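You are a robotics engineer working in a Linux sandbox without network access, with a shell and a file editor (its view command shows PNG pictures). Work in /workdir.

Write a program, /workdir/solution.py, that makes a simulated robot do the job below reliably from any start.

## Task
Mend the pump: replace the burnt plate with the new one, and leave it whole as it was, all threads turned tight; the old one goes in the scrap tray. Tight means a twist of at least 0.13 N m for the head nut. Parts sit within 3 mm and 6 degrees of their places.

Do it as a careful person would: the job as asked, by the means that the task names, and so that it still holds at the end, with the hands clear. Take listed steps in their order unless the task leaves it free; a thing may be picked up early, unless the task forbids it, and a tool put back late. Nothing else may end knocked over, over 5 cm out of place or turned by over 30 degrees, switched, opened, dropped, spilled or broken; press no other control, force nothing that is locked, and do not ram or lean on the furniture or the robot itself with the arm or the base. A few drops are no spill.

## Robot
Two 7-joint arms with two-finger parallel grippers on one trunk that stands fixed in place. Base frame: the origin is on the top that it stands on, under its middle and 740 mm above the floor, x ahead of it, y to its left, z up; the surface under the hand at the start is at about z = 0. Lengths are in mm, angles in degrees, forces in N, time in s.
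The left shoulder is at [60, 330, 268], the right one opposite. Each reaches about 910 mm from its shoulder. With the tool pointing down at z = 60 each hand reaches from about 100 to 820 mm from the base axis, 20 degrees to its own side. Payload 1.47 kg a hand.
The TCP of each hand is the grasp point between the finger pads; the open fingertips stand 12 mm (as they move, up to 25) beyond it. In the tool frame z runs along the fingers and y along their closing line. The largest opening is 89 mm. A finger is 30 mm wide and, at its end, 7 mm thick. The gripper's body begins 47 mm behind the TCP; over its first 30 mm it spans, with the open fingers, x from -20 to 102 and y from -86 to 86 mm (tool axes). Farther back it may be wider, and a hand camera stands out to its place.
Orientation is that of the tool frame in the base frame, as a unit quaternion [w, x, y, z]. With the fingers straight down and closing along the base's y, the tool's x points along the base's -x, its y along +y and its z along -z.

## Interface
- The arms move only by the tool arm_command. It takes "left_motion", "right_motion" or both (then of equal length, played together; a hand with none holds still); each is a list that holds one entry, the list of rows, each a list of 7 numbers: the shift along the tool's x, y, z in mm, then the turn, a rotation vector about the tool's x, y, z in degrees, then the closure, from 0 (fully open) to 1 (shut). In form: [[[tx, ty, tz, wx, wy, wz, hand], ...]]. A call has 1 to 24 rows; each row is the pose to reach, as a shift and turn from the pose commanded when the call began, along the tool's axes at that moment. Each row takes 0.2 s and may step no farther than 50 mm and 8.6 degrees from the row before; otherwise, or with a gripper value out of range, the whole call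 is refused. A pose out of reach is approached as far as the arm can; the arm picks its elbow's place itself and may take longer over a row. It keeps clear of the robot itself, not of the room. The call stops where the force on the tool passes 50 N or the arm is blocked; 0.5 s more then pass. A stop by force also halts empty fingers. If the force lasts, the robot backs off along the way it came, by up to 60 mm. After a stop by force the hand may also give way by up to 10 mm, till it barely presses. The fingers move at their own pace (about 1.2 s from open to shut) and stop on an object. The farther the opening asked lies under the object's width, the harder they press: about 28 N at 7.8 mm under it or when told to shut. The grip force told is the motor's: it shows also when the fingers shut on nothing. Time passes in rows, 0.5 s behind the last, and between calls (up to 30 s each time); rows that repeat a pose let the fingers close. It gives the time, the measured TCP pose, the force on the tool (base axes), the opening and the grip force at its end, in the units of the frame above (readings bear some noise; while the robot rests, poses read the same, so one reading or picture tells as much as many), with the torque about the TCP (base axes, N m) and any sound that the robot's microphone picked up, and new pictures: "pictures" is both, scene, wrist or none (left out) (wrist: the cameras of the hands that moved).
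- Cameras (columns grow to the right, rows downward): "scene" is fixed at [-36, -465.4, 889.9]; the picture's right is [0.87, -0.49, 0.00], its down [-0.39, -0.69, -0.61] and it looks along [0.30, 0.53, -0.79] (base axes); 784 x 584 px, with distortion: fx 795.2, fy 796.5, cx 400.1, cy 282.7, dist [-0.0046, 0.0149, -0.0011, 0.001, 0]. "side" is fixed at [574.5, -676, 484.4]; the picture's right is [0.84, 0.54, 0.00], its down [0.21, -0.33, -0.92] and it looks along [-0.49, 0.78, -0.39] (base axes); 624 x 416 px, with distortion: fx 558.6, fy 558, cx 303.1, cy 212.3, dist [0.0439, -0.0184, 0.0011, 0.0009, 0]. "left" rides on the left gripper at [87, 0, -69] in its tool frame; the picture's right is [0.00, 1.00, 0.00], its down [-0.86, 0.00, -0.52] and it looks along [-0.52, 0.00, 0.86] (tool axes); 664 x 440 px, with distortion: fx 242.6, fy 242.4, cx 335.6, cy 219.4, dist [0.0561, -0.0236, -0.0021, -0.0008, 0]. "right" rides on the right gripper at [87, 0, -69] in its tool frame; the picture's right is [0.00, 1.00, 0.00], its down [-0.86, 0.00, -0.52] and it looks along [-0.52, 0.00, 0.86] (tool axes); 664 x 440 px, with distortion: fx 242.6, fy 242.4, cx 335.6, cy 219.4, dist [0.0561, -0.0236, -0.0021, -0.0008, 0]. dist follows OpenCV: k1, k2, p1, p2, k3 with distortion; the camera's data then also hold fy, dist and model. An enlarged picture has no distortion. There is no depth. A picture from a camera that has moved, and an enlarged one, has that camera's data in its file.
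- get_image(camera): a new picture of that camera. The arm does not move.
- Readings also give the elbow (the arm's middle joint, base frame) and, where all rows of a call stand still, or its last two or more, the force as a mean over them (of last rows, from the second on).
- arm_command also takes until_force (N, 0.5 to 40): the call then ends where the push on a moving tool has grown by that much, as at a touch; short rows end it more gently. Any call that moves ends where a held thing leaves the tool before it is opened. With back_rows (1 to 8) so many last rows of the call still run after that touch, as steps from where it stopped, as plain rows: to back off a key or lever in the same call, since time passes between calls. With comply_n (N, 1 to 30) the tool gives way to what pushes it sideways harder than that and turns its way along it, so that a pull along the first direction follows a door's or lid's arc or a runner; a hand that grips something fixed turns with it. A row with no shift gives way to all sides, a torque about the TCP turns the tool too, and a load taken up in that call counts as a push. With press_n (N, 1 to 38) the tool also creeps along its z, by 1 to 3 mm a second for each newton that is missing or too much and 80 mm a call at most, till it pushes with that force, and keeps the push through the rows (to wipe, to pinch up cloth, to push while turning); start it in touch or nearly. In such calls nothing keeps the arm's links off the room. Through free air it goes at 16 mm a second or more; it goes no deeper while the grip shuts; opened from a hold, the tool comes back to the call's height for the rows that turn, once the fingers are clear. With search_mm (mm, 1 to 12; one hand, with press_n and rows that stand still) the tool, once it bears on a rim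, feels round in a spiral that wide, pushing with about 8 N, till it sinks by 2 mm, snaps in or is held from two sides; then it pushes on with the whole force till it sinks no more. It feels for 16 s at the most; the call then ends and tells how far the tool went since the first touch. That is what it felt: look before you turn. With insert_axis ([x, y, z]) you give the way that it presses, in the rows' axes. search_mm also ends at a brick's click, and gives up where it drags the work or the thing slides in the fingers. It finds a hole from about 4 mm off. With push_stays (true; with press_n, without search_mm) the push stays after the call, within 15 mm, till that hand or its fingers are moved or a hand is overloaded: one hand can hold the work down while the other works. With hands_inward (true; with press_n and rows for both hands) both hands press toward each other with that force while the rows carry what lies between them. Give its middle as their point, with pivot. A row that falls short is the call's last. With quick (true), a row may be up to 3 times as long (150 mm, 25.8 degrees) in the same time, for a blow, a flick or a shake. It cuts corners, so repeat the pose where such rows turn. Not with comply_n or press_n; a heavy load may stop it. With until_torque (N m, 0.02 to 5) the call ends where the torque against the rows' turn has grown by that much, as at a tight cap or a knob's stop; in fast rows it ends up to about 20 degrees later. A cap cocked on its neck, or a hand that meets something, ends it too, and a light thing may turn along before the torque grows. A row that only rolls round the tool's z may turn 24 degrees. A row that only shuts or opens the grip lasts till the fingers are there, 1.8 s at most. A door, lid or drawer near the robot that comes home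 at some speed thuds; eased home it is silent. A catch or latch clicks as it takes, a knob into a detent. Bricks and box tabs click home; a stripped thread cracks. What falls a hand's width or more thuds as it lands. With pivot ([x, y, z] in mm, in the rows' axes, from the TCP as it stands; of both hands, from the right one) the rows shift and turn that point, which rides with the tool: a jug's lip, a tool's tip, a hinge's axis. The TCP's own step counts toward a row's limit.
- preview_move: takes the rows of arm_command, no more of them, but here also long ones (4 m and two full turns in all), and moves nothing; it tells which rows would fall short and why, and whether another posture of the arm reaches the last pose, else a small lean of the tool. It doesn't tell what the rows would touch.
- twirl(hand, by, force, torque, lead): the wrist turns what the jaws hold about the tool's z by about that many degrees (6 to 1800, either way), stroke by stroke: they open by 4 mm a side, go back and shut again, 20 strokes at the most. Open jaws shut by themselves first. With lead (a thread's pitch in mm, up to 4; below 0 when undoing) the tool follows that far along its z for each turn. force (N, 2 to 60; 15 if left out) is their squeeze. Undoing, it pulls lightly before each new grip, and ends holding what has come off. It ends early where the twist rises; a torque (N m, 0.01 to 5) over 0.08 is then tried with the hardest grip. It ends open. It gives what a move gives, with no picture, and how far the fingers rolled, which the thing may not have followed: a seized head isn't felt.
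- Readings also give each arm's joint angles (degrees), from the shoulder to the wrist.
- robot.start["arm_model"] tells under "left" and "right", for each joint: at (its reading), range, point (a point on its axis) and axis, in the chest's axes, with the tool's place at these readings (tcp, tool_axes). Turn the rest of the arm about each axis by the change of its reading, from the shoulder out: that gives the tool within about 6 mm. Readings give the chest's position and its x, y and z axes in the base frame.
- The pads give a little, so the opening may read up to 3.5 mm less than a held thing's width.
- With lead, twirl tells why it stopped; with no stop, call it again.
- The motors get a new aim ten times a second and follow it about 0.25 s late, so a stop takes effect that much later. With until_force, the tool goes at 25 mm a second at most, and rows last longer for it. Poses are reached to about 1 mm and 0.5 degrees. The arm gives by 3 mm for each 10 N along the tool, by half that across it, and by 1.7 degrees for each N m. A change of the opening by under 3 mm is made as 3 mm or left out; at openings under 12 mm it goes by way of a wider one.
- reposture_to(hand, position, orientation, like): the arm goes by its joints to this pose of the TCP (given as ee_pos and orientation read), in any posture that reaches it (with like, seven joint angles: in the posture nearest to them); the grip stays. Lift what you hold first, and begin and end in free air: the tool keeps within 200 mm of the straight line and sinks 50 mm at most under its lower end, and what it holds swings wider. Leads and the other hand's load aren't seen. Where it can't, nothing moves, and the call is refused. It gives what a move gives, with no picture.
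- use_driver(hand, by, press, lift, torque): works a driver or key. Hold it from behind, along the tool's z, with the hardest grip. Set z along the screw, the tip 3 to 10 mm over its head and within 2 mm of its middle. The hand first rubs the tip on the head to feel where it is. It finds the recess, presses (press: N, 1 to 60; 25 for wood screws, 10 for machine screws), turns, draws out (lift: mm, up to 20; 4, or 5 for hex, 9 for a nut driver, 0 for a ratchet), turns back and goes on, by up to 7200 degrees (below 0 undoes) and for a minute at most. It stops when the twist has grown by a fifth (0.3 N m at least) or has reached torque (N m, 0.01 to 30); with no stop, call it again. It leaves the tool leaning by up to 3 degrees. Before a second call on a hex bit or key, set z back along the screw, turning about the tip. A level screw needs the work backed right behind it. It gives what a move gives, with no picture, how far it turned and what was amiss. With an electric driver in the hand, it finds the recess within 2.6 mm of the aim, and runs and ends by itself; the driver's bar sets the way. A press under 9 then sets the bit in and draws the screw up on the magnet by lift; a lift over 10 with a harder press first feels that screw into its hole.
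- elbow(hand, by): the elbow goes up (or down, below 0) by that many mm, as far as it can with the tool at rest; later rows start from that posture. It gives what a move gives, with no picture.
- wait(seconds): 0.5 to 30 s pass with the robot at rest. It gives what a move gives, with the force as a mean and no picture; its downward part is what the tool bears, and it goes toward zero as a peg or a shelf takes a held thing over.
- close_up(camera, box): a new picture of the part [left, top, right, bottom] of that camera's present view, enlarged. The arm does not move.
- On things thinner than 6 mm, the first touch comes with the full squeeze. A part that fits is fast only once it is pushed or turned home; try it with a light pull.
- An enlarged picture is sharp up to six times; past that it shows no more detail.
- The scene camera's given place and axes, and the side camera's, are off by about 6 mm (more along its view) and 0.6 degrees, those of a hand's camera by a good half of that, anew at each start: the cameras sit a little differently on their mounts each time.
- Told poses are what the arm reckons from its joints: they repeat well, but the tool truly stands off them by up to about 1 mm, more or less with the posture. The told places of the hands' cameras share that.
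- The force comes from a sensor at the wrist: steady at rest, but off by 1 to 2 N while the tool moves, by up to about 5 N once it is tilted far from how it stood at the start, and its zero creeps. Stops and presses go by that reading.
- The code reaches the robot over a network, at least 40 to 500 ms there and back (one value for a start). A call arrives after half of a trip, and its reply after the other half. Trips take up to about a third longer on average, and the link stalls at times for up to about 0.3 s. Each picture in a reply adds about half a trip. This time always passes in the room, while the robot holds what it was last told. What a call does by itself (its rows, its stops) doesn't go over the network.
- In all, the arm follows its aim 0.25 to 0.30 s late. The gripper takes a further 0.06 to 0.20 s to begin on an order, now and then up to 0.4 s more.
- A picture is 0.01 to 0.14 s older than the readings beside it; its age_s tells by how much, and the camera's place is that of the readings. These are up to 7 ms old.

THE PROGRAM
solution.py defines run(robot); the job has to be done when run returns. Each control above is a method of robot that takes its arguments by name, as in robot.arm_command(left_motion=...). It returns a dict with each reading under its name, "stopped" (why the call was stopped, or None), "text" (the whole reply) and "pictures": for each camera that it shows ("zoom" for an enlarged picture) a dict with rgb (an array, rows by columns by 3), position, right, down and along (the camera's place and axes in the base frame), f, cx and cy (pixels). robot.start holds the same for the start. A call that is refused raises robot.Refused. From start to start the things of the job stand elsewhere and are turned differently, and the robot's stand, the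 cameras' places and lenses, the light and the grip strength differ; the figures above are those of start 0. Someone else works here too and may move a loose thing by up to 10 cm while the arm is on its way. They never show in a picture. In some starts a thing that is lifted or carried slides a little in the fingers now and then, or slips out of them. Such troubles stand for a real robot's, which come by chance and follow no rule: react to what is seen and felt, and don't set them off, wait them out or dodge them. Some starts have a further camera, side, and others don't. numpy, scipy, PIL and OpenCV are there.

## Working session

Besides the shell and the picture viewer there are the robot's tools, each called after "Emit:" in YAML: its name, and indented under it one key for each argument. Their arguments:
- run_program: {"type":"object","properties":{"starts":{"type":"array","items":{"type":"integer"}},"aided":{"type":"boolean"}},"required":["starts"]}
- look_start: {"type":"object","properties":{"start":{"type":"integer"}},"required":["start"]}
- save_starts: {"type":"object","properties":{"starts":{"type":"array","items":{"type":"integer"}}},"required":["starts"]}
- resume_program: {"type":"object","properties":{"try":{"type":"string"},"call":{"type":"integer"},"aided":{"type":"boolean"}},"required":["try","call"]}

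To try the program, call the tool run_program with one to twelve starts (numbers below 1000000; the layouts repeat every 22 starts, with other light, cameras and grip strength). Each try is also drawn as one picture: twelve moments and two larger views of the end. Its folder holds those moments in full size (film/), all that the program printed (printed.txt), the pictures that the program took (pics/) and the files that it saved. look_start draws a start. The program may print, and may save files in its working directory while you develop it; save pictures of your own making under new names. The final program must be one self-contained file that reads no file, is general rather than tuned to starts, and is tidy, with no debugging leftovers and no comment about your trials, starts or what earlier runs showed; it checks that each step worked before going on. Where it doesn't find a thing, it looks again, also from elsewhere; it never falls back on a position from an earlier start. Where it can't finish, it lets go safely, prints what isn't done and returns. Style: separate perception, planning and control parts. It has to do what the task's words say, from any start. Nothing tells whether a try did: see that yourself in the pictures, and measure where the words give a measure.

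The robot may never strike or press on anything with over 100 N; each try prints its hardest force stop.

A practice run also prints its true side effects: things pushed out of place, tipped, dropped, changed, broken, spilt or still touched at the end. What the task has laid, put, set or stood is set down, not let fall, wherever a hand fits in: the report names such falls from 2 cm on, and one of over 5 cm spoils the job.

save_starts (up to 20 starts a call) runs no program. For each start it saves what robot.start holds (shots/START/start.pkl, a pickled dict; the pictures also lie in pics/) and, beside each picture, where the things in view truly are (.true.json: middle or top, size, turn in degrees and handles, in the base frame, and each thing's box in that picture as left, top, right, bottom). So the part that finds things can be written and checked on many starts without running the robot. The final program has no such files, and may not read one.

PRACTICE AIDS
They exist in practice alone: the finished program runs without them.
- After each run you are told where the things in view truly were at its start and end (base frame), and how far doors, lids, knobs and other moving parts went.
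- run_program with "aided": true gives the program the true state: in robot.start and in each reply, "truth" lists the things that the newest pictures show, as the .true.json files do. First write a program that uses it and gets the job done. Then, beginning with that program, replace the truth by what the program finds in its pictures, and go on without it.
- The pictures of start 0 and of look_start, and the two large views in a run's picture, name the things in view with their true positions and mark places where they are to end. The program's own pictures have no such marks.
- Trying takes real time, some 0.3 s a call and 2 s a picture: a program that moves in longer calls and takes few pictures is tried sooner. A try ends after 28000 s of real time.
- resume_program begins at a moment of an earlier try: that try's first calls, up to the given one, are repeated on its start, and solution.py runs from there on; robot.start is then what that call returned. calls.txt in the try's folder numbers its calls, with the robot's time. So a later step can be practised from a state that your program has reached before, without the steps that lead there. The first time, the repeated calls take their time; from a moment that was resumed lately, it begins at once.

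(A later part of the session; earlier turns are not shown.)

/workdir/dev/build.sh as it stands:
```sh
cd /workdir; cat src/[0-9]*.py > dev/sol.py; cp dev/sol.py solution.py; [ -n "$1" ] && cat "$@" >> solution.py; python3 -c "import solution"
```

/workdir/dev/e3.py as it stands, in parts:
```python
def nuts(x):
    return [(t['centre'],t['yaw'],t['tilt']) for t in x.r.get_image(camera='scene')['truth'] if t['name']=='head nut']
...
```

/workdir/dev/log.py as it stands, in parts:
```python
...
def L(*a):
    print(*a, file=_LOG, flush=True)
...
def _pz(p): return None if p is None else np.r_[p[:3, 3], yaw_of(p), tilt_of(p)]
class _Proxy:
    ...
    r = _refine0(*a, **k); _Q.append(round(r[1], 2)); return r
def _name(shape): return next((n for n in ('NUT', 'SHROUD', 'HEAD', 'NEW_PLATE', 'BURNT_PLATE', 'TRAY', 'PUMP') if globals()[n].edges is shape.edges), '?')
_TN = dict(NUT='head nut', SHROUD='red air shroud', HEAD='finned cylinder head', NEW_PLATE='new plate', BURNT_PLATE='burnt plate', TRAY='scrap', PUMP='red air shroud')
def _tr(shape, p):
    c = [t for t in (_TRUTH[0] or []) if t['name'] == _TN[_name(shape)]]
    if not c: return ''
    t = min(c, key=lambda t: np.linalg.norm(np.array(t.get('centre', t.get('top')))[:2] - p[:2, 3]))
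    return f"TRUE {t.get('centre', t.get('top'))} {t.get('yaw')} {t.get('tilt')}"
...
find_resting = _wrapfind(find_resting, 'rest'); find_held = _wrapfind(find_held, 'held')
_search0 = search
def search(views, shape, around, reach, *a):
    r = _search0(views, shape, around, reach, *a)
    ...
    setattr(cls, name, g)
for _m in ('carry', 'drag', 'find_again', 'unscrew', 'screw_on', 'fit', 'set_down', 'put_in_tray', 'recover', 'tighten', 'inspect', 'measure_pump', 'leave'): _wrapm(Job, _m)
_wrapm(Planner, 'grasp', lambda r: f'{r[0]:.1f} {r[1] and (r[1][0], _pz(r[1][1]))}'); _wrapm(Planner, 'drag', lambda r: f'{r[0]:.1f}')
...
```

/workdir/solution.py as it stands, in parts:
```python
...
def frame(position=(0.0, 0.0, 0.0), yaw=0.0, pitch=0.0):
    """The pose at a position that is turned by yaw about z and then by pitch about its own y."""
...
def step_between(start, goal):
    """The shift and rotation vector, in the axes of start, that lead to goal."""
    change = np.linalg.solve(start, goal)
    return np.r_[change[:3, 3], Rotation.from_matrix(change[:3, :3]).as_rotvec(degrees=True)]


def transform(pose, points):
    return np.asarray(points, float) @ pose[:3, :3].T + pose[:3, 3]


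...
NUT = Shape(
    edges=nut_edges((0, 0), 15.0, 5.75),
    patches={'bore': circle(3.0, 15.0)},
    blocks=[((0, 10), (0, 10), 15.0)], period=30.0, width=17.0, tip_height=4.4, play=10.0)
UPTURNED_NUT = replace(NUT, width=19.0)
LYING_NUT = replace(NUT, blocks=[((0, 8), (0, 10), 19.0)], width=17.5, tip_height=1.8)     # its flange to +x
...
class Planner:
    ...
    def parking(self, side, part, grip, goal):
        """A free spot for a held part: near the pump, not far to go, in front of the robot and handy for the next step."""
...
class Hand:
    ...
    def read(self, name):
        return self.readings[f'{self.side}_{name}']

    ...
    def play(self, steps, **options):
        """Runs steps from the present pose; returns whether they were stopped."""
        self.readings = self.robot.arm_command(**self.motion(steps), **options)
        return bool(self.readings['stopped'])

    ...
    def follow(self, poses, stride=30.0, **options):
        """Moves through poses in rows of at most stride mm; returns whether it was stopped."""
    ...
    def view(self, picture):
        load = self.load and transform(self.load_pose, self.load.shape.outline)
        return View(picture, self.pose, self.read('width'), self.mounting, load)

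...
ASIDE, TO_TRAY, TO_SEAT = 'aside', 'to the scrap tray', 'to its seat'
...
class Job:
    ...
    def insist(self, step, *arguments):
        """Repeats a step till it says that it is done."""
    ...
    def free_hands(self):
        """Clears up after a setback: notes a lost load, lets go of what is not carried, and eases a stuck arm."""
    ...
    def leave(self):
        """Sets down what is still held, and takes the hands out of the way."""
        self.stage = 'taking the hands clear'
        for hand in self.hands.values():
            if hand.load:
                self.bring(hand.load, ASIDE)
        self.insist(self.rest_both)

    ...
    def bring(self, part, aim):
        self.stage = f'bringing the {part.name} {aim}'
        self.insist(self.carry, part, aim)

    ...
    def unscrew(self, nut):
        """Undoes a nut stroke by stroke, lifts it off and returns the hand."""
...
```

View /tmp/m.png

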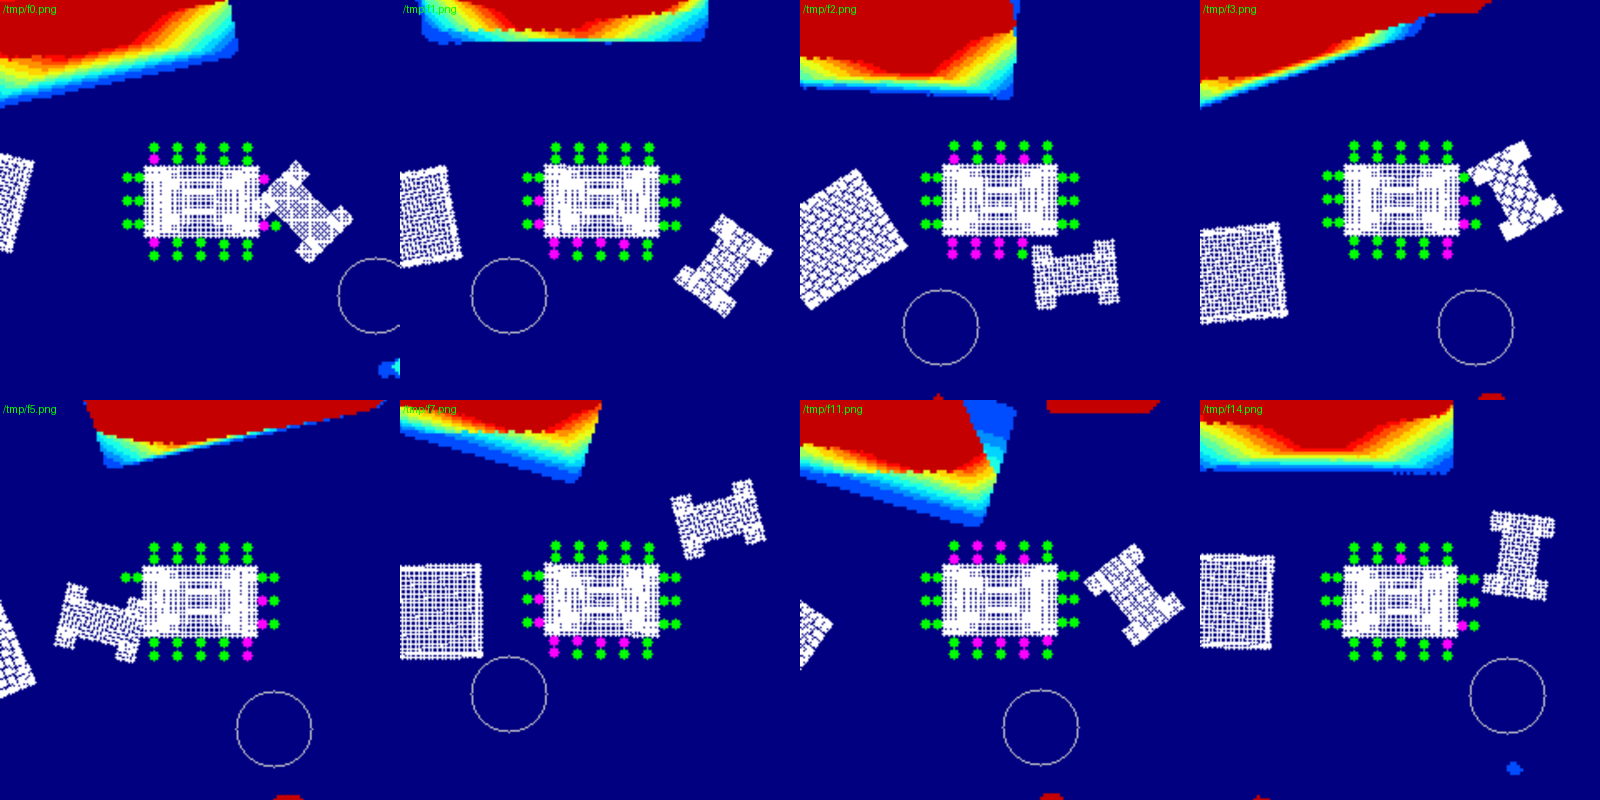

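```bash
cd /workdir; cat > dev/e23.py <<'EOF'


def run(robot):
    global _LOG
    _LOG = open('log.txt', 'w')
    r = _Proxy(robot); job = Job(r); P = job.planner; rng = np.random.default_rng(int(abs(robot.start['left_ee_pos'][0]) * 10) + SEED)
    job.insist(job.survey); job.insist(job.measure_pump)
    def loose():
        t = [x for x in (robot.get_image(camera='scene').get('truth') or []) + (robot.get_image(camera=P.main_side).get('truth') or []) if x['name'] == 'head nut']
        return sorted({(*transform(np.linalg.inv(P.pump.pose), x['centre']).round().astype(int).tolist(), x['tilt']) for x in t if not (abs(x['centre'][2] - 133) < 1.5 and x['tilt'] == 0)})
    for k, nut in enumerate(job.nuts[:4]):
        try:
            h = None
            while h is None: job.free_hands(); h = job.unscrew(nut)
            pose = P.parking(h.side, nut, h.grip, None); way = pose[:3, 3] - nut.seat[:3, 3]; way[2] = 0; way /= np.linalg.norm(way)
            far = rng.uniform(25, 110); tilt = rng.choice([0, 20, -20])
            a = frame(way * (far - 20)) @ h.pose @ frame(pitch=tilt); h.follow([a])
            steps = [step_between(a, frame(way * 20 * i) @ a) for i in (1, 2, 3)]; steps[0] = [*steps[0], 40.0]
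            h.play(steps); r.wait(seconds=1.5)
            before = loose(); n0 = _N[0]; L('DROPPED', before); print('dropped', round(far), before)
            job.bring(nut, ASIDE); print('  ->', loose(), _N[0] - n0, 'calls')
        except Setback as e: print('FAILED', k, e, loose())
        except Exception: print(traceback.format_exc()[-700:]); break
    try: job.leave()
    except Setback as e: print(e)
SEED = 0
EOF
python3 - <<'EOF'
s=open('/workdir/dev/log.py').read()
s=s.replace("'put_in_tray', 'recover', 'tighten'","'put_in_tray', 'tip_over', 'seek_on_studs', 'tighten'")
s=s.replace("def _name(shape): return next((n for n in ('NUT',","def _name(shape): return 'LYING_NUT' if shape is LYING_NUT else 'UPTURNED_NUT' if shape is UPTURNED_NUT else next((n for n in ('NUT',")
s=s.replace("_TN = dict(NUT='head nut',","_TN = dict(NUT='head nut', LYING_NUT='head nut', UPTURNED_NUT='head nut',")
s=s.replace("_search0 = search\n","""_match0 = match_nut
def match_nut(view, expected):
    r = _match0(view, expected)
    L('  #', _N[0], 'match exp', _pz(expected), round(float(r[0]), 2), _name(r[1]), _pz(r[2]), _tr(NUT, r[2]))
    v = copy.copy(view); v.rgb = view.rgb.astype(np.uint8); pickle.dump((dict(v.__dict__), expected), open(f'v{_N[0]}_match.pkl', 'wb')); cv2.imwrite(f'v{_N[0]}_match.png', v.rgb[..., ::-1])
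    return r
_search0 = search
""")
open('/workdir/dev/log.py','w').write(s)
EOF
sh dev/build.sh dev/log.py dev/e23.py; python3 -m py_compile solution.py
```

```text
(no output)
```

Emit:
run_program:
  starts: [23,24,28,29,33,36,30,40]
  aided: true

```text
start 23: the program ran to its end; ended at 1294 s after 690 calls; force stops 0; side effects: none; picture: runs/025_start23/film.png
truly, at the start (base frame, mm): new plate middle [104.0, -653.0, 5.0], turned -36.0 degrees; finned cylinder head middle [200.0, -470.0, 106.0], turned -90.0 degrees; red air shroud middle [200.0, -470.0, 133.0], turned -90.0 degrees; head nut middle [167.0, -423.0, 133.0], turned -90.0 degrees; head nut middle [233.0, -423.0, 133.0], turned -90.0 degrees; head nut middle [167.0, -517.0, 133.0], turned -90.0 degrees; head nut middle [233.0, -517.0, 133.0], turned -90.0 degrees; burnt plate middle [200.0, -470.0, 85.0], turned -90.0 degrees; scrap top [170.0, -162.0, 4.0], turned -80.0 degrees; red-handled valve middle [266.0, 39.0, 38.0], turned -90.0 degrees; push-in gauge middle [217.0, 39.0, 32.0], turned -90.0 degrees; push-in coupler middle [272.0, 93.0, 40.0], turned -90.0 degrees; white flow valve middle [211.0, 93.0, 35.0], turned -90.0 degrees; bronze silencer middle [162.0, 39.0, 36.0], turned -90.0 degrees; push-in coupler middle [272.0, 147.0, 40.0], turned -90.0 degrees; black end cap middle [162.0, 93.0, 23.0], turned -90.0 degrees
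truly, at the end (base frame, mm): new plate middle [104.0, -653.0, 5.0], turned -36.0 degrees; finned cylinder head middle [200.0, -470.0, 106.0], turned -90.0 degrees; red air shroud middle [200.0, -470.0, 133.0], turned -90.0 degrees; head nut middle [358.0, -411.0, 8.0], turned 73.0 degrees; head nut middle [319.0, -306.0, 8.0], turned -18.0 degrees; head nut middle [200.0, -617.0, 10.0], turned 77.0 degrees; head nut middle [312.0, -698.0, 8.0], turned -123.0 degrees; burnt plate middle [200.0, -470.0, 85.0], turned -90.0 degrees; scrap top [170.0, -162.0, 4.0], turned -80.0 degrees
58, 8, 0)]
Looking for the first nut.
  -> [(60, -158, 8, 0)] 4 calls
dropped 63 [(-65, -74, 8, 180), (60, -158, 8, 0)]
Looking for the second nut.
Looking for the second nut.
Looking for the second nut.
Looking for the second nut.
Looking for the second nut.
While bringing the second nut aside: no hand can get at it.
While bringing the second nut aside: no hand can get at it.
While bringing the second nut aside: no hand can get at it.
While bringing the second nut aside: no hand can get at it.
While bringing the second nut aside: no hand can get at it.
While bringing the second nut aside: no hand can get at it.
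While bringing the second nut aside: no hand can get at it.
While bringing the second nut aside: no hand can get at it.
While bringing the second nut aside: no hand can get at it.
While bringing the second nut aside: no hand can get at it.
While bringing the second nut aside: no hand can get at it.
While bringing the second nut aside: no hand can get at it.
While bringing the second nut aside: no hand can get at it.
While bringing the second nut aside: no hand can get at it.
While bringing the second nut aside: no hand can get at it.
FAILED 1 it did not work after several tries [(-165, -100, 10, 90), (60, -158, 8, 0)]
dropped 88 [(-165, -100, 10, 90), (-51, -208, 9, 97), (60, -158, 8, 0)]
Looking for the third nut.
While bringing the third nut aside: the arm fell short of a pose.
While bringing the third nut aside: the arm fell short of a pose.
While bringing the third nut aside: the arm fell short of a pose.
Looking for the third nut.
While bringing the third nut aside: the arm fell short of a pose.
While bringing the third nut aside: the arm fell short of a pose.
Looking for the third nut.
While bringing the third nut aside: it did not come to rest at the right height.
While bringing the third nut aside: it did not come to rest at the right height.
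Looking for the third nut.
Looking for the third nut.
While bringing the third nut aside: the arm was stopped on its way.
Looking for the third nut.
Looking for the third nut.
Looking for the third nut.
  -> [(-165, -99, 10, 90), (60, -158, 8, 0), (165, -118, 8, 0)] 216 calls
dropped 103 [(-165, -99, 10, 90), (-123, 9, 9, 97), (60, -158, 8, 0), (165, -118, 8, 0)]
Looking for the fourth nut.
While bringing the fourth nut aside: the arm fell short of a pose.
Looking for the fourth nut.
Looking for the fourth nut.
  -> [(-227, -113, 8, 0), (-147, -1, 10, 98), (60, -158, 8, 0), (165, -118, 8, 0)] 46 calls

start 24: the program ran to its end; ended at 1320 s after 653 calls; force stops 0; side effects: none; picture: runs/025_start24/film.png
truly, at the start (base frame, mm): new plate middle [138.0, -533.0, 5.0], turned -85.0 degrees; finned cylinder head middle [250.0, -420.0, 106.0], turned -90.0 degrees; red air shroud middle [250.0, -420.0, 133.0], turned -90.0 degrees; head nut middle [217.0, -373.0, 133.0], turned -90.0 degrees; head nut middle [283.0, -373.0, 133.0], turned -90.0 degrees; head nut middle [217.0, -467.0, 133.0], turned -90.0 degrees; head nut middle [283.0, -467.0, 133.0], turned -90.0 degrees; burnt plate middle [250.0, -420.0, 85.0], turned -90.0 degrees; scrap top [191.0, -170.0, 4.0], turned -57.0 degrees; red-handled valve middle [315.0, 89.0, 38.0], turned -90.0 degrees; pump leaflet middle [508.0, -234.0, 133.0], turned -93.0 degrees; push-in gauge middle [267.0, 89.0, 32.0], turned -90.0 degrees; push-in coupler middle [322.0, 143.0, 40.0], turned -90.0 degrees; bronze silencer middle [212.0, 89.0, 36.0], turned -90.0 degrees; white flow valve middle [261.0, 143.0, 35.0], turned -90.0 degrees; push-in coupler middle [322.0, 197.0, 40.0],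 turned -90.0 degrees
truly, at the end (base frame, mm): new plate middle [138.0, -533.0, 5.0], turned -85.0 degrees; finned cylinder head middle [250.0, -420.0, 106.0], turned -90.0 degrees; red air shroud middle [250.0, -420.0, 133.0], turned -90.0 degrees; head nut middle [314.0, -593.0, 8.0], turned -112.0 degrees; head nut middle [238.0, -253.0, 9.0], turned 29.0 degrees; head nut middle [513.0, -546.0, 8.0], turned -142.0 degrees; head nut middle [415.0, -552.0, 8.0], turned 64.0 degrees; burnt plate middle [250.0, -420.0, 85.0], turned -90.0 degrees; scrap top [191.0, -170.0, 4.0], turned -57.0 degrees
dropped 48 [(271, -35, 9, 93)]
Looking for the first nut.
While bringing the first nut aside: the arm fell short of a pose.
Looking for the first nut.
Looking for the first nut.
Looking for the first nut.
Looking for the first nut.
  -> [(-173, -63, 8, 0)] 118 calls
dropped 56 [(-250, -91, 9, 97), (-173, -63, 8, 0)]
Looking for the second nut.
Looking for the second nut.
  -> [(-173, -63, 8, 0), (-133, -164, 8, 0)] 27 calls
dropped 48 [(-173, -63, 8, 0), (-133, -164, 8, 0), (167, 11, 9, 95)]
Looking for the third nut.
Looking for the third nut.
Looking for the third nut.
Looking for the third nut.
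Looking for the third nut.
Looking for the third nut.
Looking for the third nut.
Looking for the third nut.
Looking for the third nut.
Looking for the third nut.
Looking for the third nut.
Looking for the third nut.
Looking for the third nut.
Looking for the third nut.
Looking for the third nut.
Looking for the third nut.
Looking for the third nut.
Looking for the third nut.
Looking for the third nut.
Looking for the third nut.
Looking for the third nut.
FAILED 2 it did not work after several tries [(-173, -63, 8, 0), (-133, -164, 8, 0), (167, 11, 9, 95)]
dropped 68 [(-278, 23, 9, 97), (-173, -63, 8, 0), (-133, -164, 8, 0), (167, 11, 9, 95)]
Looking for the fourth nut.
Looking for the fourth nut.
  -> [(-173, -63, 8, 0), (-133, -164, 8, 0), (-128, -262, 8, 0), (167, 11, 9, 95)] 30 calls

start 28: the program ran to its end; ended at 1240 s after 629 calls; force stops 0; side effects: none; picture: runs/025_start28/film.png
truly, at the start (base frame, mm): new plate middle [101.0, -196.0, 5.0], turned 127.0 degrees; finned cylinder head middle [200.0, -70.0, 106.0], turned -90.0 degrees; red air shroud middle [200.0, -70.0, 133.0], turned -90.0 degrees; head nut middle [167.0, -23.0, 133.0], turned -90.0 degrees; head nut middle [233.0, -23.0, 133.0], turned -90.0 degrees; head nut middle [167.0, -117.0, 133.0], turned -90.0 degrees; head nut middle [233.0, -117.0, 133.0], turned -90.0 degrees; burnt plate middle [200.0, -70.0, 85.0], turned -90.0 degrees; scrap top [83.0, 155.0, 4.0], turned -101.0 degrees; pump leaflet middle [573.0, -24.0, 133.0], turned -91.0 degrees
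truly, at the end (base frame, mm): new plate middle [101.0, -196.0, 5.0], turned 127.0 degrees; finned cylinder head middle [200.0, -70.0, 106.0], turned -90.0 degrees; red air shroud middle [200.0, -70.0, 133.0], turned -90.0 degrees; head nut middle [265.0, 93.0, 8.0], turned 172.0 degrees; head nut middle [368.0, -53.0, 8.0], turned 68.0 degrees; head nut middle [367.0, 44.0, 8.0], turned -162.0 degrees; head nut middle [263.0, -254.0, 8.0], turned 143.0 degrees; burnt plate middle [200.0, -70.0, 85.0], turned -90.0 degrees; scrap top [82.0, 155.0, 4.0], turned -102.0 degrees
truly, parts that move: small parts box lid turns from 0 (shut) to 150 (open) degrees: -0 at the start, -0 to -0 on the way, -0 at the end
dropped 86 [(119, 36, 9, 97)]
Looking for the first nut.
Looking for the first nut.
  -> [(164, -64, 8, 0)] 27 calls
dropped 71 [(-230, -224, 9, 97), (164, -64, 8, 0)]
Looking for the second nut.
Looking for the second nut.
  -> [(-183, -64, 8, 0), (164, -64, 8, 0)] 29 calls
dropped 26 []
Looking for the third nut.
Looking for the third nut.
Looking for the third nut.
Looking for the third nut.
Looking for the third nut.
Looking for the third nut.
Looking for the third nut.
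Looking for the third nut.
Looking for the third nut.
Looking for the third nut.
Looking for the third nut.
  -> [(-183, -64, 8, 0), (18, -168, 8, 0), (164, -64, 8, 0)] 219 calls
dropped 76 []
Looking for the fourth nut.
Looking for the fourth nut.
Looking for the fourth nut.
Looking for the fourth nut.
  -> [(-183, -64, 8, 0), (18, -168, 8, 0), (115, -166, 8, 0), (164, -64, 8, 0)] 73 calls

start 29: the program ran to its end; ended at 1243 s after 685 calls; force stops 0; side effects: none; picture: runs/025_start29/film.png
truly, at the start (base frame, mm): new plate middle [321.0, -645.0, 5.0], turned 104.0 degrees; finned cylinder head middle [200.0, -470.0, 106.0], turned -90.0 degrees; red air shroud middle [200.0, -470.0, 133.0], turned -90.0 degrees; head nut middle [167.0, -423.0, 133.0], turned -90.0 degrees; head nut middle [233.0, -423.0, 133.0], turned -90.0 degrees; head nut middle [167.0, -517.0, 133.0], turned -90.0 degrees; head nut middle [233.0, -517.0, 133.0], turned -90.0 degrees; burnt plate middle [200.0, -470.0, 85.0], turned -90.0 degrees; scrap top [182.0, -203.0, 4.0], turned -89.0 degrees; red-handled valve middle [265.0, 39.0, 38.0], turned -90.0 degrees; push-in gauge middle [217.0, 39.0, 32.0], turned -90.0 degrees; push-in coupler middle [272.0, 93.0, 40.0], turned -90.0 degrees; white flow valve middle [211.0, 93.0, 35.0], turned -90.0 degrees; push-in coupler middle [272.0, 147.0, 40.0], turned -90.0 degrees; bronze silencer middle [162.0, 39.0, 36.0], turned -90.0 degrees; black end cap middle [162.0, 93.0, 23.0], turned -90.0 degrees
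truly, at the end (base frame, mm): new plate middle [321.0, -645.0, 5.0], turned 104.0 degrees; finned cylinder head middle [200.0, -470.0, 106.0], turned -90.0 degrees; red air shroud middle [200.0, -470.0, 133.0], turned -90.0 degrees; head nut middle [365.0, -108.0, 8.0], turned 83.0 degrees; head nut middle [319.0, -10.0, 8.0], turned 142.0 degrees; head nut middle [366.0, -5.0, 8.0], turned 130.0 degrees; head nut middle [314.0, -493.0, 8.0], turned -112.0 degrees; burnt plate middle [200.0, -470.0, 85.0], turned -90.0 degrees; scrap top [182.0, -203.0, 4.0], turned -89.0 degrees
dropped 49 [(153, -135, 10, 98)]
Looking for the first nut.
Looking for the first nut.
Looking for the first nut.
Looking for the first nut.
Looking for the first nut.
Looking for the first nut.
Looking for the first nut.
  -> [(363, -163, 8, 0)] 154 calls
dropped 70 [(-101, -56, 8, 180), (363, -163, 8, 0)]
Looking for the second nut.
Looking for the second nut.
Looking for the second nut.
  -> [(-23, -114, 8, 0), (363, -163, 8, 0)] 76 calls
dropped 31 [(-23, -114, 8, 0), (127, -169, 9, 97), (363, -163, 8, 0)]
Looking for the third nut.
While bringing the third nut aside: it did not come to rest at the right height.
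Looking for the third nut.
  -> [(-23, -114, 8, 0), (363, -163, 8, 0), (460, -117, 8, 0)] 62 calls
dropped 66 [(-127, 20, 9, 97), (-23, -114, 8, 0), (363, -163, 8, 0), (460, -117, 8, 0)]
Looking for the fourth nut.
While bringing the fourth nut aside: it did not come to rest at the right height.
Looking for the fourth nut.
  -> [(-23, -114, 8, 0), (363, -163, 8, 0), (460, -116, 8, 0), (466, -163, 8, 0)] 79 calls

start 33: the program ran to its end; ended at 928 s after 380 calls; force stops 0; side effects: none; picture: runs/025_start33/film.png
truly, at the start (base frame, mm): new plate middle [258.0, -471.0, 5.0], turned 38.0 degrees; finned cylinder head middle [250.0, -270.0, 106.0], turned -90.0 degrees; red air shroud middle [250.0, -270.0, 133.0], turned -90.0 degrees; head nut middle [217.0, -223.0, 133.0], turned -90.0 degrees; head nut middle [283.0, -223.0, 133.0], turned -90.0 degrees; head nut middle [217.0, -317.0, 133.0], turned -90.0 degrees; head nut middle [283.0, -317.0, 133.0], turned -90.0 degrees; burnt plate middle [250.0, -270.0, 85.0], turned -90.0 degrees; scrap top [207.0, 92.0, 4.0], turned -125.0 degrees; pump leaflet middle [507.0, -66.0, 133.0], turned -107.0 degrees; scrap tray middle [207.0, 92.0, 11.0], turned -125.0 degrees; red-handled valve middle [315.0, 239.0, 38.0], turned -90.0 degrees; push-in gauge middle [267.0, 239.0, 32.0], turned -90.0 degrees; bronze silencer middle [212.0, 239.0, 36.0], turned -90.0 degrees; push-in coupler middle [322.0, 293.0, 40.0], turned -90.0 degrees; white flow valve middle [261.0, 293.0, 35.0], turned -90.0 degrees
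truly, at the end (base frame, mm): new plate middle [258.0, -471.0, 5.0], turned 38.0 degrees; finned cylinder head middle [250.0, -270.0, 106.0], turned -90.0 degrees; red air shroud middle [250.0, -270.0, 133.0], turned -90.0 degrees; head nut middle [316.0, -57.0, 8.0], turned -9.0 degrees; head nut middle [465.0, -247.0, 13.0], turned -105.0 degrees; head nut middle [176.0, -508.0, 8.0], turned 11.0 degrees; head nut middle [409.0, -343.0, 8.0], turned 101.0 degrees; burnt plate middle [250.0, -270.0, 85.0], turned -90.0 degrees; scrap top [207.0, 92.0, 4.0], turned -125.0 degrees
dropped 73 [(127, 101, 9, 97)]
Looking for the first nut.
Looking for the first nut.
  -> [(213, -65, 8, 0)] 39 calls
dropped 55 [(-73, -159, 8, 0), (213, -65, 8, 0)]
Looking for the second nut.
  -> [(-73, -159, 8, 0), (213, -65, 8, 0)] 6 calls
dropped 64 [(-73, -159, 8, 0), (23, -214, 13, 90), (213, -65, 8, 0)]
Looking for the third nut.
While bringing the third nut aside: no hand can get at it.
While bringing the third nut aside: no hand can get at it.
While bringing the third nut aside: no hand can get at it.
While bringing the third nut aside: no hand can get at it.
While bringing the third nut aside: no hand can get at it.
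While bringing the third nut aside: no hand can get at it.
While bringing the third nut aside: no hand can get at it.
While bringing the third nut aside: no hand can get at it.
While bringing the third nut aside: no hand can get at it.
While bringing the third nut aside: no hand can get at it.
While bringing the third nut aside: no hand can get at it.
While bringing the third nut aside: no hand can get at it.
While bringing the third nut aside: no hand can get at it.
While bringing the third nut aside: no hand can get at it.
While bringing the third nut aside: no hand can get at it.
While bringing the third nut aside: no hand can get at it.
While bringing the third nut aside: no hand can get at it.
While bringing the third nut aside: no hand can get at it.
While bringing the third nut aside: no hand can get at it.
While bringing the third nut aside: no hand can get at it.
FAILED 2 it did not work after several tries [(-73, -159, 8, 0), (23, -214, 13, 90), (213, -65, 8, 0)]
dropped 100 [(-238, 74, 8, 0), (-73, -159, 8, 0), (23, -214, 13, 90), (213, -65, 8, 0)]
Looking for the fourth nut.
  -> [(-238, 74, 8, 0), (-73, -159, 8, 0), (23, -214, 13, 90), (213, -65, 8, 0)] 4 calls

start 36: the program ran to its end; ended at 1024 s after 544 calls; force stops 4, the hardest at 117 N; side effects: cp nut2 is still touched; picture: runs/025_start36/film.png
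truly, at the start (base frame, mm): new plate middle [269.0, -348.0, 5.0], turned 173.0 degrees; finned cylinder head middle [200.0, -170.0, 106.0], turned -90.0 degrees; red air shroud middle [200.0, -170.0, 133.0], turned -90.0 degrees; head nut middle [167.0, -123.0, 133.0], turned -90.0 degrees; head nut middle [233.0, -123.0, 133.0], turned -90.0 degrees; head nut middle [167.0, -217.0, 133.0], turned -90.0 degrees; head nut middle [233.0, -217.0, 133.0], turned -90.0 degrees; burnt plate middle [200.0, -170.0, 85.0], turned -90.0 degrees; scrap top [201.0, 109.0, 4.0], turned -92.0 degrees; pump leaflet middle [491.0, -39.0, 133.0], turned -91.0 degrees; scrap tray middle [201.0, 109.0, 11.0], turned -92.0 degrees
truly, at the end (base frame, mm): new plate middle [269.0, -348.0, 5.0], turned 173.0 degrees; finned cylinder head middle [200.0, -170.0, 106.0], turned -90.0 degrees; red air shroud middle [200.0, -170.0, 133.0], turned -90.0 degrees; head nut middle [411.0, -397.0, 8.0], turned 175.0 degrees; head nut middle [110.0, -18.0, 8.0], turned -157.0 degrees; head nut middle [502.0, -397.0, 143.0], turned 84.0 degrees; head nut middle [372.0, -93.0, 8.0], turned -84.0 degrees; burnt plate middle [200.0, -170.0, 85.0], turned -90.0 degrees; scrap top [201.0, 109.0, 4.0], turned -92.0 degrees; pump leaflet middle [491.0, -39.0, 133.0], turned -91.0 degrees
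ringing the fourth nut aside: the arm was stopped on its way.
While bringing the fourth nut aside: the arm was stopped on its way.
While bringing the fourth nut aside: the arm was stopped on its way.
While bringing the fourth nut aside: the arm was stopped on its way.
While bringing the fourth nut aside: the arm was stopped on its way.
While bringing the fourth nut aside: the arm was stopped on its way.
While bringing the fourth nut aside: the arm was stopped on its way.
While bringing the fourth nut aside: the arm was stopped on its way.
While bringing the fourth nut aside: the arm was stopped on its way.
While bringing the fourth nut aside: the arm was stopped on its way.
While bringing the fourth nut aside: the arm was stopped on its way.
While bringing the fourth nut aside: the arm was stopped on its way.
While bringing the fourth nut aside: the arm was stopped on its way.
While bringing the fourth nut aside: the arm was stopped on its way.
FAILED 3 it did not work after several tries [(-226, -212, 8, 0), (-225, -301, 144, 126), (78, -171, 8, 0), (152, 91, 8, 0)]
While bringing the fourth nut aside: the arm was stopped on its way.
While bringing the fourth nut aside: the arm was stopped on its way.
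While bringing the fourth nut aside: the arm was stopped on its way.
While bringing the fourth nut aside: the arm was stopped on its way.
While bringing the fourth nut aside: the arm was stopped on its way.
While bringing the fourth nut aside: the arm was stopped on its way.
While bringing the fourth nut aside: the arm was stopped on its way.
While bringing the fourth nut aside: the arm was stopped on its way.
While bringing the fourth nut aside: the arm was stopped on its way.
While bringing the fourth nut aside: the arm was stopped on its way.
While bringing the fourth nut aside: the arm was stopped on its way.
While bringing the fourth nut aside: the arm was stopped on its way.
While bringing the fourth nut aside: the arm was stopped on its way.
While bringing the fourth nut aside: the arm was stopped on its way.
While bringing the fourth nut aside: the arm was stopped on its way.
While bringing the fourth nut aside: the arm was stopped on its way.
While bringing the fourth nut aside: the arm was stopped on its way.
While bringing the fourth nut aside: the arm was stopped on its way.
While bringing the fourth nut aside: the arm was stopped on its way.
While bringing the fourth nut aside: the arm was stopped on its way.
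it did not work after several tries

start 30: the program ran to its end; ended at 1240 s after 628 calls; force stops 0; side effects: none; picture: runs/025_start30/film.png
truly, at the start (base frame, mm): new plate middle [344.0, -382.0, 5.0], turned -114.0 degrees; finned cylinder head middle [200.0, -170.0, 106.0], turned -90.0 degrees; red air shroud middle [200.0, -170.0, 133.0], turned -90.0 degrees; head nut middle [167.0, -123.0, 133.0], turned -90.0 degrees; head nut middle [233.0, -123.0, 133.0], turned -90.0 degrees; head nut middle [167.0, -217.0, 133.0], turned -90.0 degrees; head nut middle [233.0, -217.0, 133.0], turned -90.0 degrees; burnt plate middle [200.0, -170.0, 85.0], turned -90.0 degrees; scrap top [150.0, 159.0, 4.0], turned -106.0 degrees; pump leaflet middle [553.0, -190.0, 133.0], turned -90.0 degrees
truly, at the end (base frame, mm): new plate middle [344.0, -382.0, 5.0], turned -114.0 degrees; finned cylinder head middle [200.0, -170.0, 106.0], turned -90.0 degrees; red air shroud middle [200.0, -170.0, 133.0], turned -90.0 degrees; head nut middle [263.0, 102.0, 8.0], turned -175.0 degrees; head nut middle [312.0, -6.0, 8.0], turned -23.0 degrees; head nut middle [242.0, -345.0, 8.0], turned -96.0 degrees; head nut middle [264.0, -182.0, 9.0], turned -12.0 degrees; burnt plate middle [200.0, -170.0, 85.0], turned -90.0 degrees; scrap top [150.0, 159.0, 4.0], turned -106.0 degrees
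dropped 66 [(164, 44, 9, 97)]
Looking for the first nut.
While bringing the first nut aside: the first nut has slipped out.
Looking for the first nut.
While bringing the first nut aside: the first nut has slipped out.
Looking for the first nut.
While bringing the first nut aside: the arm fell short of a pose.
Looking for the first nut.
  -> [(272, -65, 8, 0)] 65 calls
dropped 29 [(-12, -64, 9, 97), (272, -65, 8, 0)]
Looking for the second nut.
While bringing the second nut aside: the hand met something on its way down.
While bringing the second nut aside: the arm fell short of a pose.
While bringing the second nut aside: the hand met something on its way down.
While bringing the second nut aside: the arm fell short of a pose.
While bringing the second nut aside: the arm fell short of a pose.
While bringing the second nut aside: the arm fell short of a pose.
While bringing the second nut aside: the arm fell short of a pose.
While bringing the second nut aside: the arm fell short of a pose.
While bringing the second nut aside: the arm fell short of a pose.
While bringing the second nut aside: the arm fell short of a pose.
While bringing the second nut aside: the arm fell short of a pose.
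While bringing the second nut aside: the arm fell short of a pose.
While bringing the second nut aside: the arm fell short of a pose.
While bringing the second nut aside: the arm fell short of a pose.
While bringing the second nut aside: the arm fell short of a pose.
While bringing the second nut aside: the arm fell short of a pose.
While bringing the second nut aside: the arm fell short of a pose.
While bringing the second nut aside: the arm fell short of a pose.
While bringing the second nut aside: the arm fell short of a pose.
While bringing the second nut aside: the arm fell short of a pose.
FAILED 1 it did not work after several tries [(-12, -64, 9, 97), (272, -65, 8, 0)]
dropped 36 [(-12, -64, 9, 97), (78, -195, 9, 97), (272, -65, 8, 0)]
Looking for the third nut.
While bringing the third nut aside: the arm cannot reach there.
Looking for the third nut.
  -> [(-12, -64, 9, 97), (163, -113, 8, 0), (272, -65, 8, 0)] 48 calls
dropped 59 [(-175, -41, 8, 0), (-12, -64, 9, 97), (163, -113, 8, 0), (272, -65, 8, 0)]
Looking for the fourth nut.
  -> [(-175, -41, 8, 0), (-12, -64, 9, 97), (163, -113, 8, 0), (272, -65, 8, 0)] 4 calls

start 40: the program ran to its end; ended at 866 s after 430 calls; force stops 1, the hardest at 53 N; side effects: none; picture: runs/025_start40/film.png
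truly, at the start (base frame, mm): new plate middle [113.0, -213.0, 5.0], turned -176.0 degrees; finned cylinder head middle [200.0, -70.0, 106.0], turned -90.0 degrees; red air shroud middle [200.0, -70.0, 133.0], turned -90.0 degrees; head nut middle [167.0, -23.0, 133.0], turned -90.0 degrees; head nut middle [233.0, -23.0, 133.0], turned -90.0 degrees; head nut middle [167.0, -117.0, 133.0], turned -90.0 degrees; head nut middle [233.0, -117.0, 133.0], turned -90.0 degrees; burnt plate middle [200.0, -70.0, 85.0], turned -90.0 degrees; scrap top [258.0, 245.0, 4.0], turned -116.0 degrees; pump leaflet middle [571.0, -38.0, 133.0], turned -89.0 degrees
truly, at the end (base frame, mm): new plate middle [113.0, -213.0, 5.0], turned -176.0 degrees; finned cylinder head middle [200.0, -70.0, 106.0], turned -90.0 degrees; red air shroud middle [200.0, -70.0, 133.0], turned -90.0 degrees; head nut middle [11.0, 68.0, 9.0], turned -41.0 degrees; head nut middle [374.0, -59.0, 8.0], turned 175.0 degrees; head nut middle [473.0, -265.0, 8.0], turned 36.0 degrees; head nut middle [269.0, -275.0, 8.0], turned 116.0 degrees; burnt plate middle [200.0, -70.0, 85.0], turned -90.0 degrees; scrap top [258.0, 245.0, 4.0], turned -116.0 degrees; small parts box lid middle [-323.0, -940.0, 201.0], turned to -0.0 degrees (shut 0.0, open 150.0)
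truly, parts that move: small parts box lid turns from 0 (shut) to 150 (open) degrees: -0 at the start, -0 to -0 on the way, -0 at the end
dropped 68 [(137, 189, 9, 97)]
Looking for the first nut.
While bringing the first nut aside: no hand can get at it.
While bringing the first nut aside: no hand can get at it.
While bringing the first nut aside: no hand can get at it.
While bringing the first nut aside: no hand can get at it.
While bringing the first nut aside: no hand can get at it.
While bringing the first nut aside: no hand can get at it.
While bringing the first nut aside: no hand can get at it.
While bringing the first nut aside: no hand can get at it.
While bringing the first nut aside: no hand can get at it.
While bringing the first nut aside: no hand can get at it.
While bringing the first nut aside: no hand can get at it.
While bringing the first nut aside: no hand can get at it.
While bringing the first nut aside: no hand can get at it.
While bringing the first nut aside: no hand can get at it.
While bringing the first nut aside: no hand can get at it.
While bringing the first nut aside: no hand can get at it.
While bringing the first nut aside: no hand can get at it.
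While bringing the first nut aside: no hand can get at it.
While bringing the first nut aside: no hand can get at it.
While bringing the first nut aside: no hand can get at it.
FAILED 0 it did not work after several tries [(137, 189, 9, 97)]
dropped 61 [(-109, 16, 10, 90), (137, 189, 9, 97)]
Looking for the second nut.
Looking for the second nut.
Looking for the second nut.
While bringing the second nut aside: the arm fell short of a pose.
Looking for the second nut.
  -> [(-205, -70, 8, 0), (137, 189, 9, 97)] 76 calls
dropped 67 []
Looking for the third nut.
Looking for the third nut.
Looking for the third nut.
  -> [(-205, -70, 8, 0), (12, -174, 8, 0), (137, 189, 9, 97)] 64 calls
dropped 55 [(-205, -70, 8, 0), (-194, -274, 8, 0), (12, -174, 8, 0), (137, 189, 9, 97)]
Looking for the fourth nut.
  -> [(-205, -70, 8, 0), (-194, -274, 8, 0), (12, -174, 8, 0), (137, 189, 9, 97)] 6 calls
```

```bash
cd /workdir; ls; ls runs | tail -12; wc -l src/*.py; cat dev/v.py; cat dev/e23.py
```

```text
__pycache__
dev
pics
runs
shots
solution.py
src
src_v015
src_v019
src_v024
start0
tools
view
024_start30
024_start33
024_start36
024_start40
025_start23
025_start24
025_start28
025_start29
025_start30
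025_start33
025_start36
025_start40
  268 src/1_models.py
  402 src/2_perception.py
  449 src/3_planning.py
  167 src/4_control.py
  552 src/5_job.py
 1838 total
#!/usr/bin/env python3
"""v.py run from to [width]: compact log lines. v.py run s : setbacks with their call numbers"""
import sys,re
run=sys.argv[1]; n=0
lines=open(f'/workdir/runs/{run}/log.txt').read().split('\n')
def short(l):
    l=re.sub(r"'stops so far[^']*',? ?",'',l); l=re.sub(r'; the commanded pose[^\'"]*','',l); l=l.replace('[]','')
    l=re.sub(r' +',' ',l).replace("'until_force'",'uf').replace("'until_torque'",'ut').replace(' (right hand)','').replace(' (left hand)','').replace(', ',',').replace('[ ','[').replace(' ]',']')
    l=l.replace('the force on the tool changed by as much as was asked','touch').replace('the torque grew by the amount asked','torque').replace('-0. ','0 ').replace('0. ','0 ').replace('stopped in row','STOP')
    if '-T' not in sys.argv: l=re.sub(r' T \[[^\]]*,([^\],]*)\]',r' Tz \1',l); l=re.sub(r' J7 -?\d+','',l)
    if '-J' not in sys.argv: l=re.sub(r' J \[[^\]]*\]','',l)
    return l
for l in lines:
    m=re.match(r'(\d+) ',l)
    if m: n=int(m.group(1))
    if sys.argv[2]=='s':
        if l.startswith('!!') and 'in carry' not in l or 'REFUSED' in l or 'passed its limit' in l or 'blocked' in l or 'left the tool' in l or 'sound' in l or l.startswith(('>> find_again','>> recover','Traceback')): print(n,short(l)[-150:])
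    elif int(sys.argv[2])<=n<=int(sys.argv[3]) and ' elb ' not in l and 'every row' not in l and not l.startswith(('>> grasp','>> carry')):
        print(short(l)[:int(sys.argv[4]) if len(sys.argv)>4 and sys.argv[4].isdigit() else 200])


def run(robot):
    global _LOG
    _LOG = open('log.txt', 'w')
    r = _Proxy(robot); job = Job(r); P = job.planner; rng = np.random.default_rng(int(abs(robot.start['left_ee_pos'][0]) * 10) + SEED)
    job.insist(job.survey); job.insist(job.measure_pump)
    def loose():
        t = [x for x in (robot.get_image(camera='scene').get('truth') or []) + (robot.get_image(camera=P.main_side).get('truth') or []) if x['name'] == 'head nut']
        return sorted({(*transform(np.linalg.inv(P.pump.pose), x['centre']).round().astype(int).tolist(), x['tilt']) for x in t if not (abs(x['centre'][2] - 133) < 1.5 and x['tilt'] == 0)})
    for k, nut in enumerate(job.nuts[:4]):
        try:
            h = None
            while h is None: job.free_hands(); h = job.unscrew(nut)
            pose = P.parking(h.side, nut, h.grip, None); way = pose[:3, 3] - nut.seat[:3, 3]; way[2] = 0; way /= np.linalg.norm(way)
            far = rng.uniform(25, 110); tilt = rng.choice([0, 20, -20])
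            a = frame(way * (far - 20)) @ h.pose @ frame(pitch=tilt); h.follow([a])
            steps = [step_between(a, frame(way * 20 * i) @ a) for i in (1, 2, 3)]; steps[0] = [*steps[0], 40.0]
            h.play(steps); r.wait(seconds=1.5)
            before = loose(); n0 = _N[0]; L('DROPPED', before); print('dropped', round(far), before)
            job.bring(nut, ASIDE); print('  ->', loose(), _N[0] - n0, 'calls')
        except Setback as e: print('FAILED', k, e, loose())
        except Exception: print(traceback.format_exc()[-700:]); break
    try: job.leave()
    except Setback as e: print(e)
SEED = 0
```

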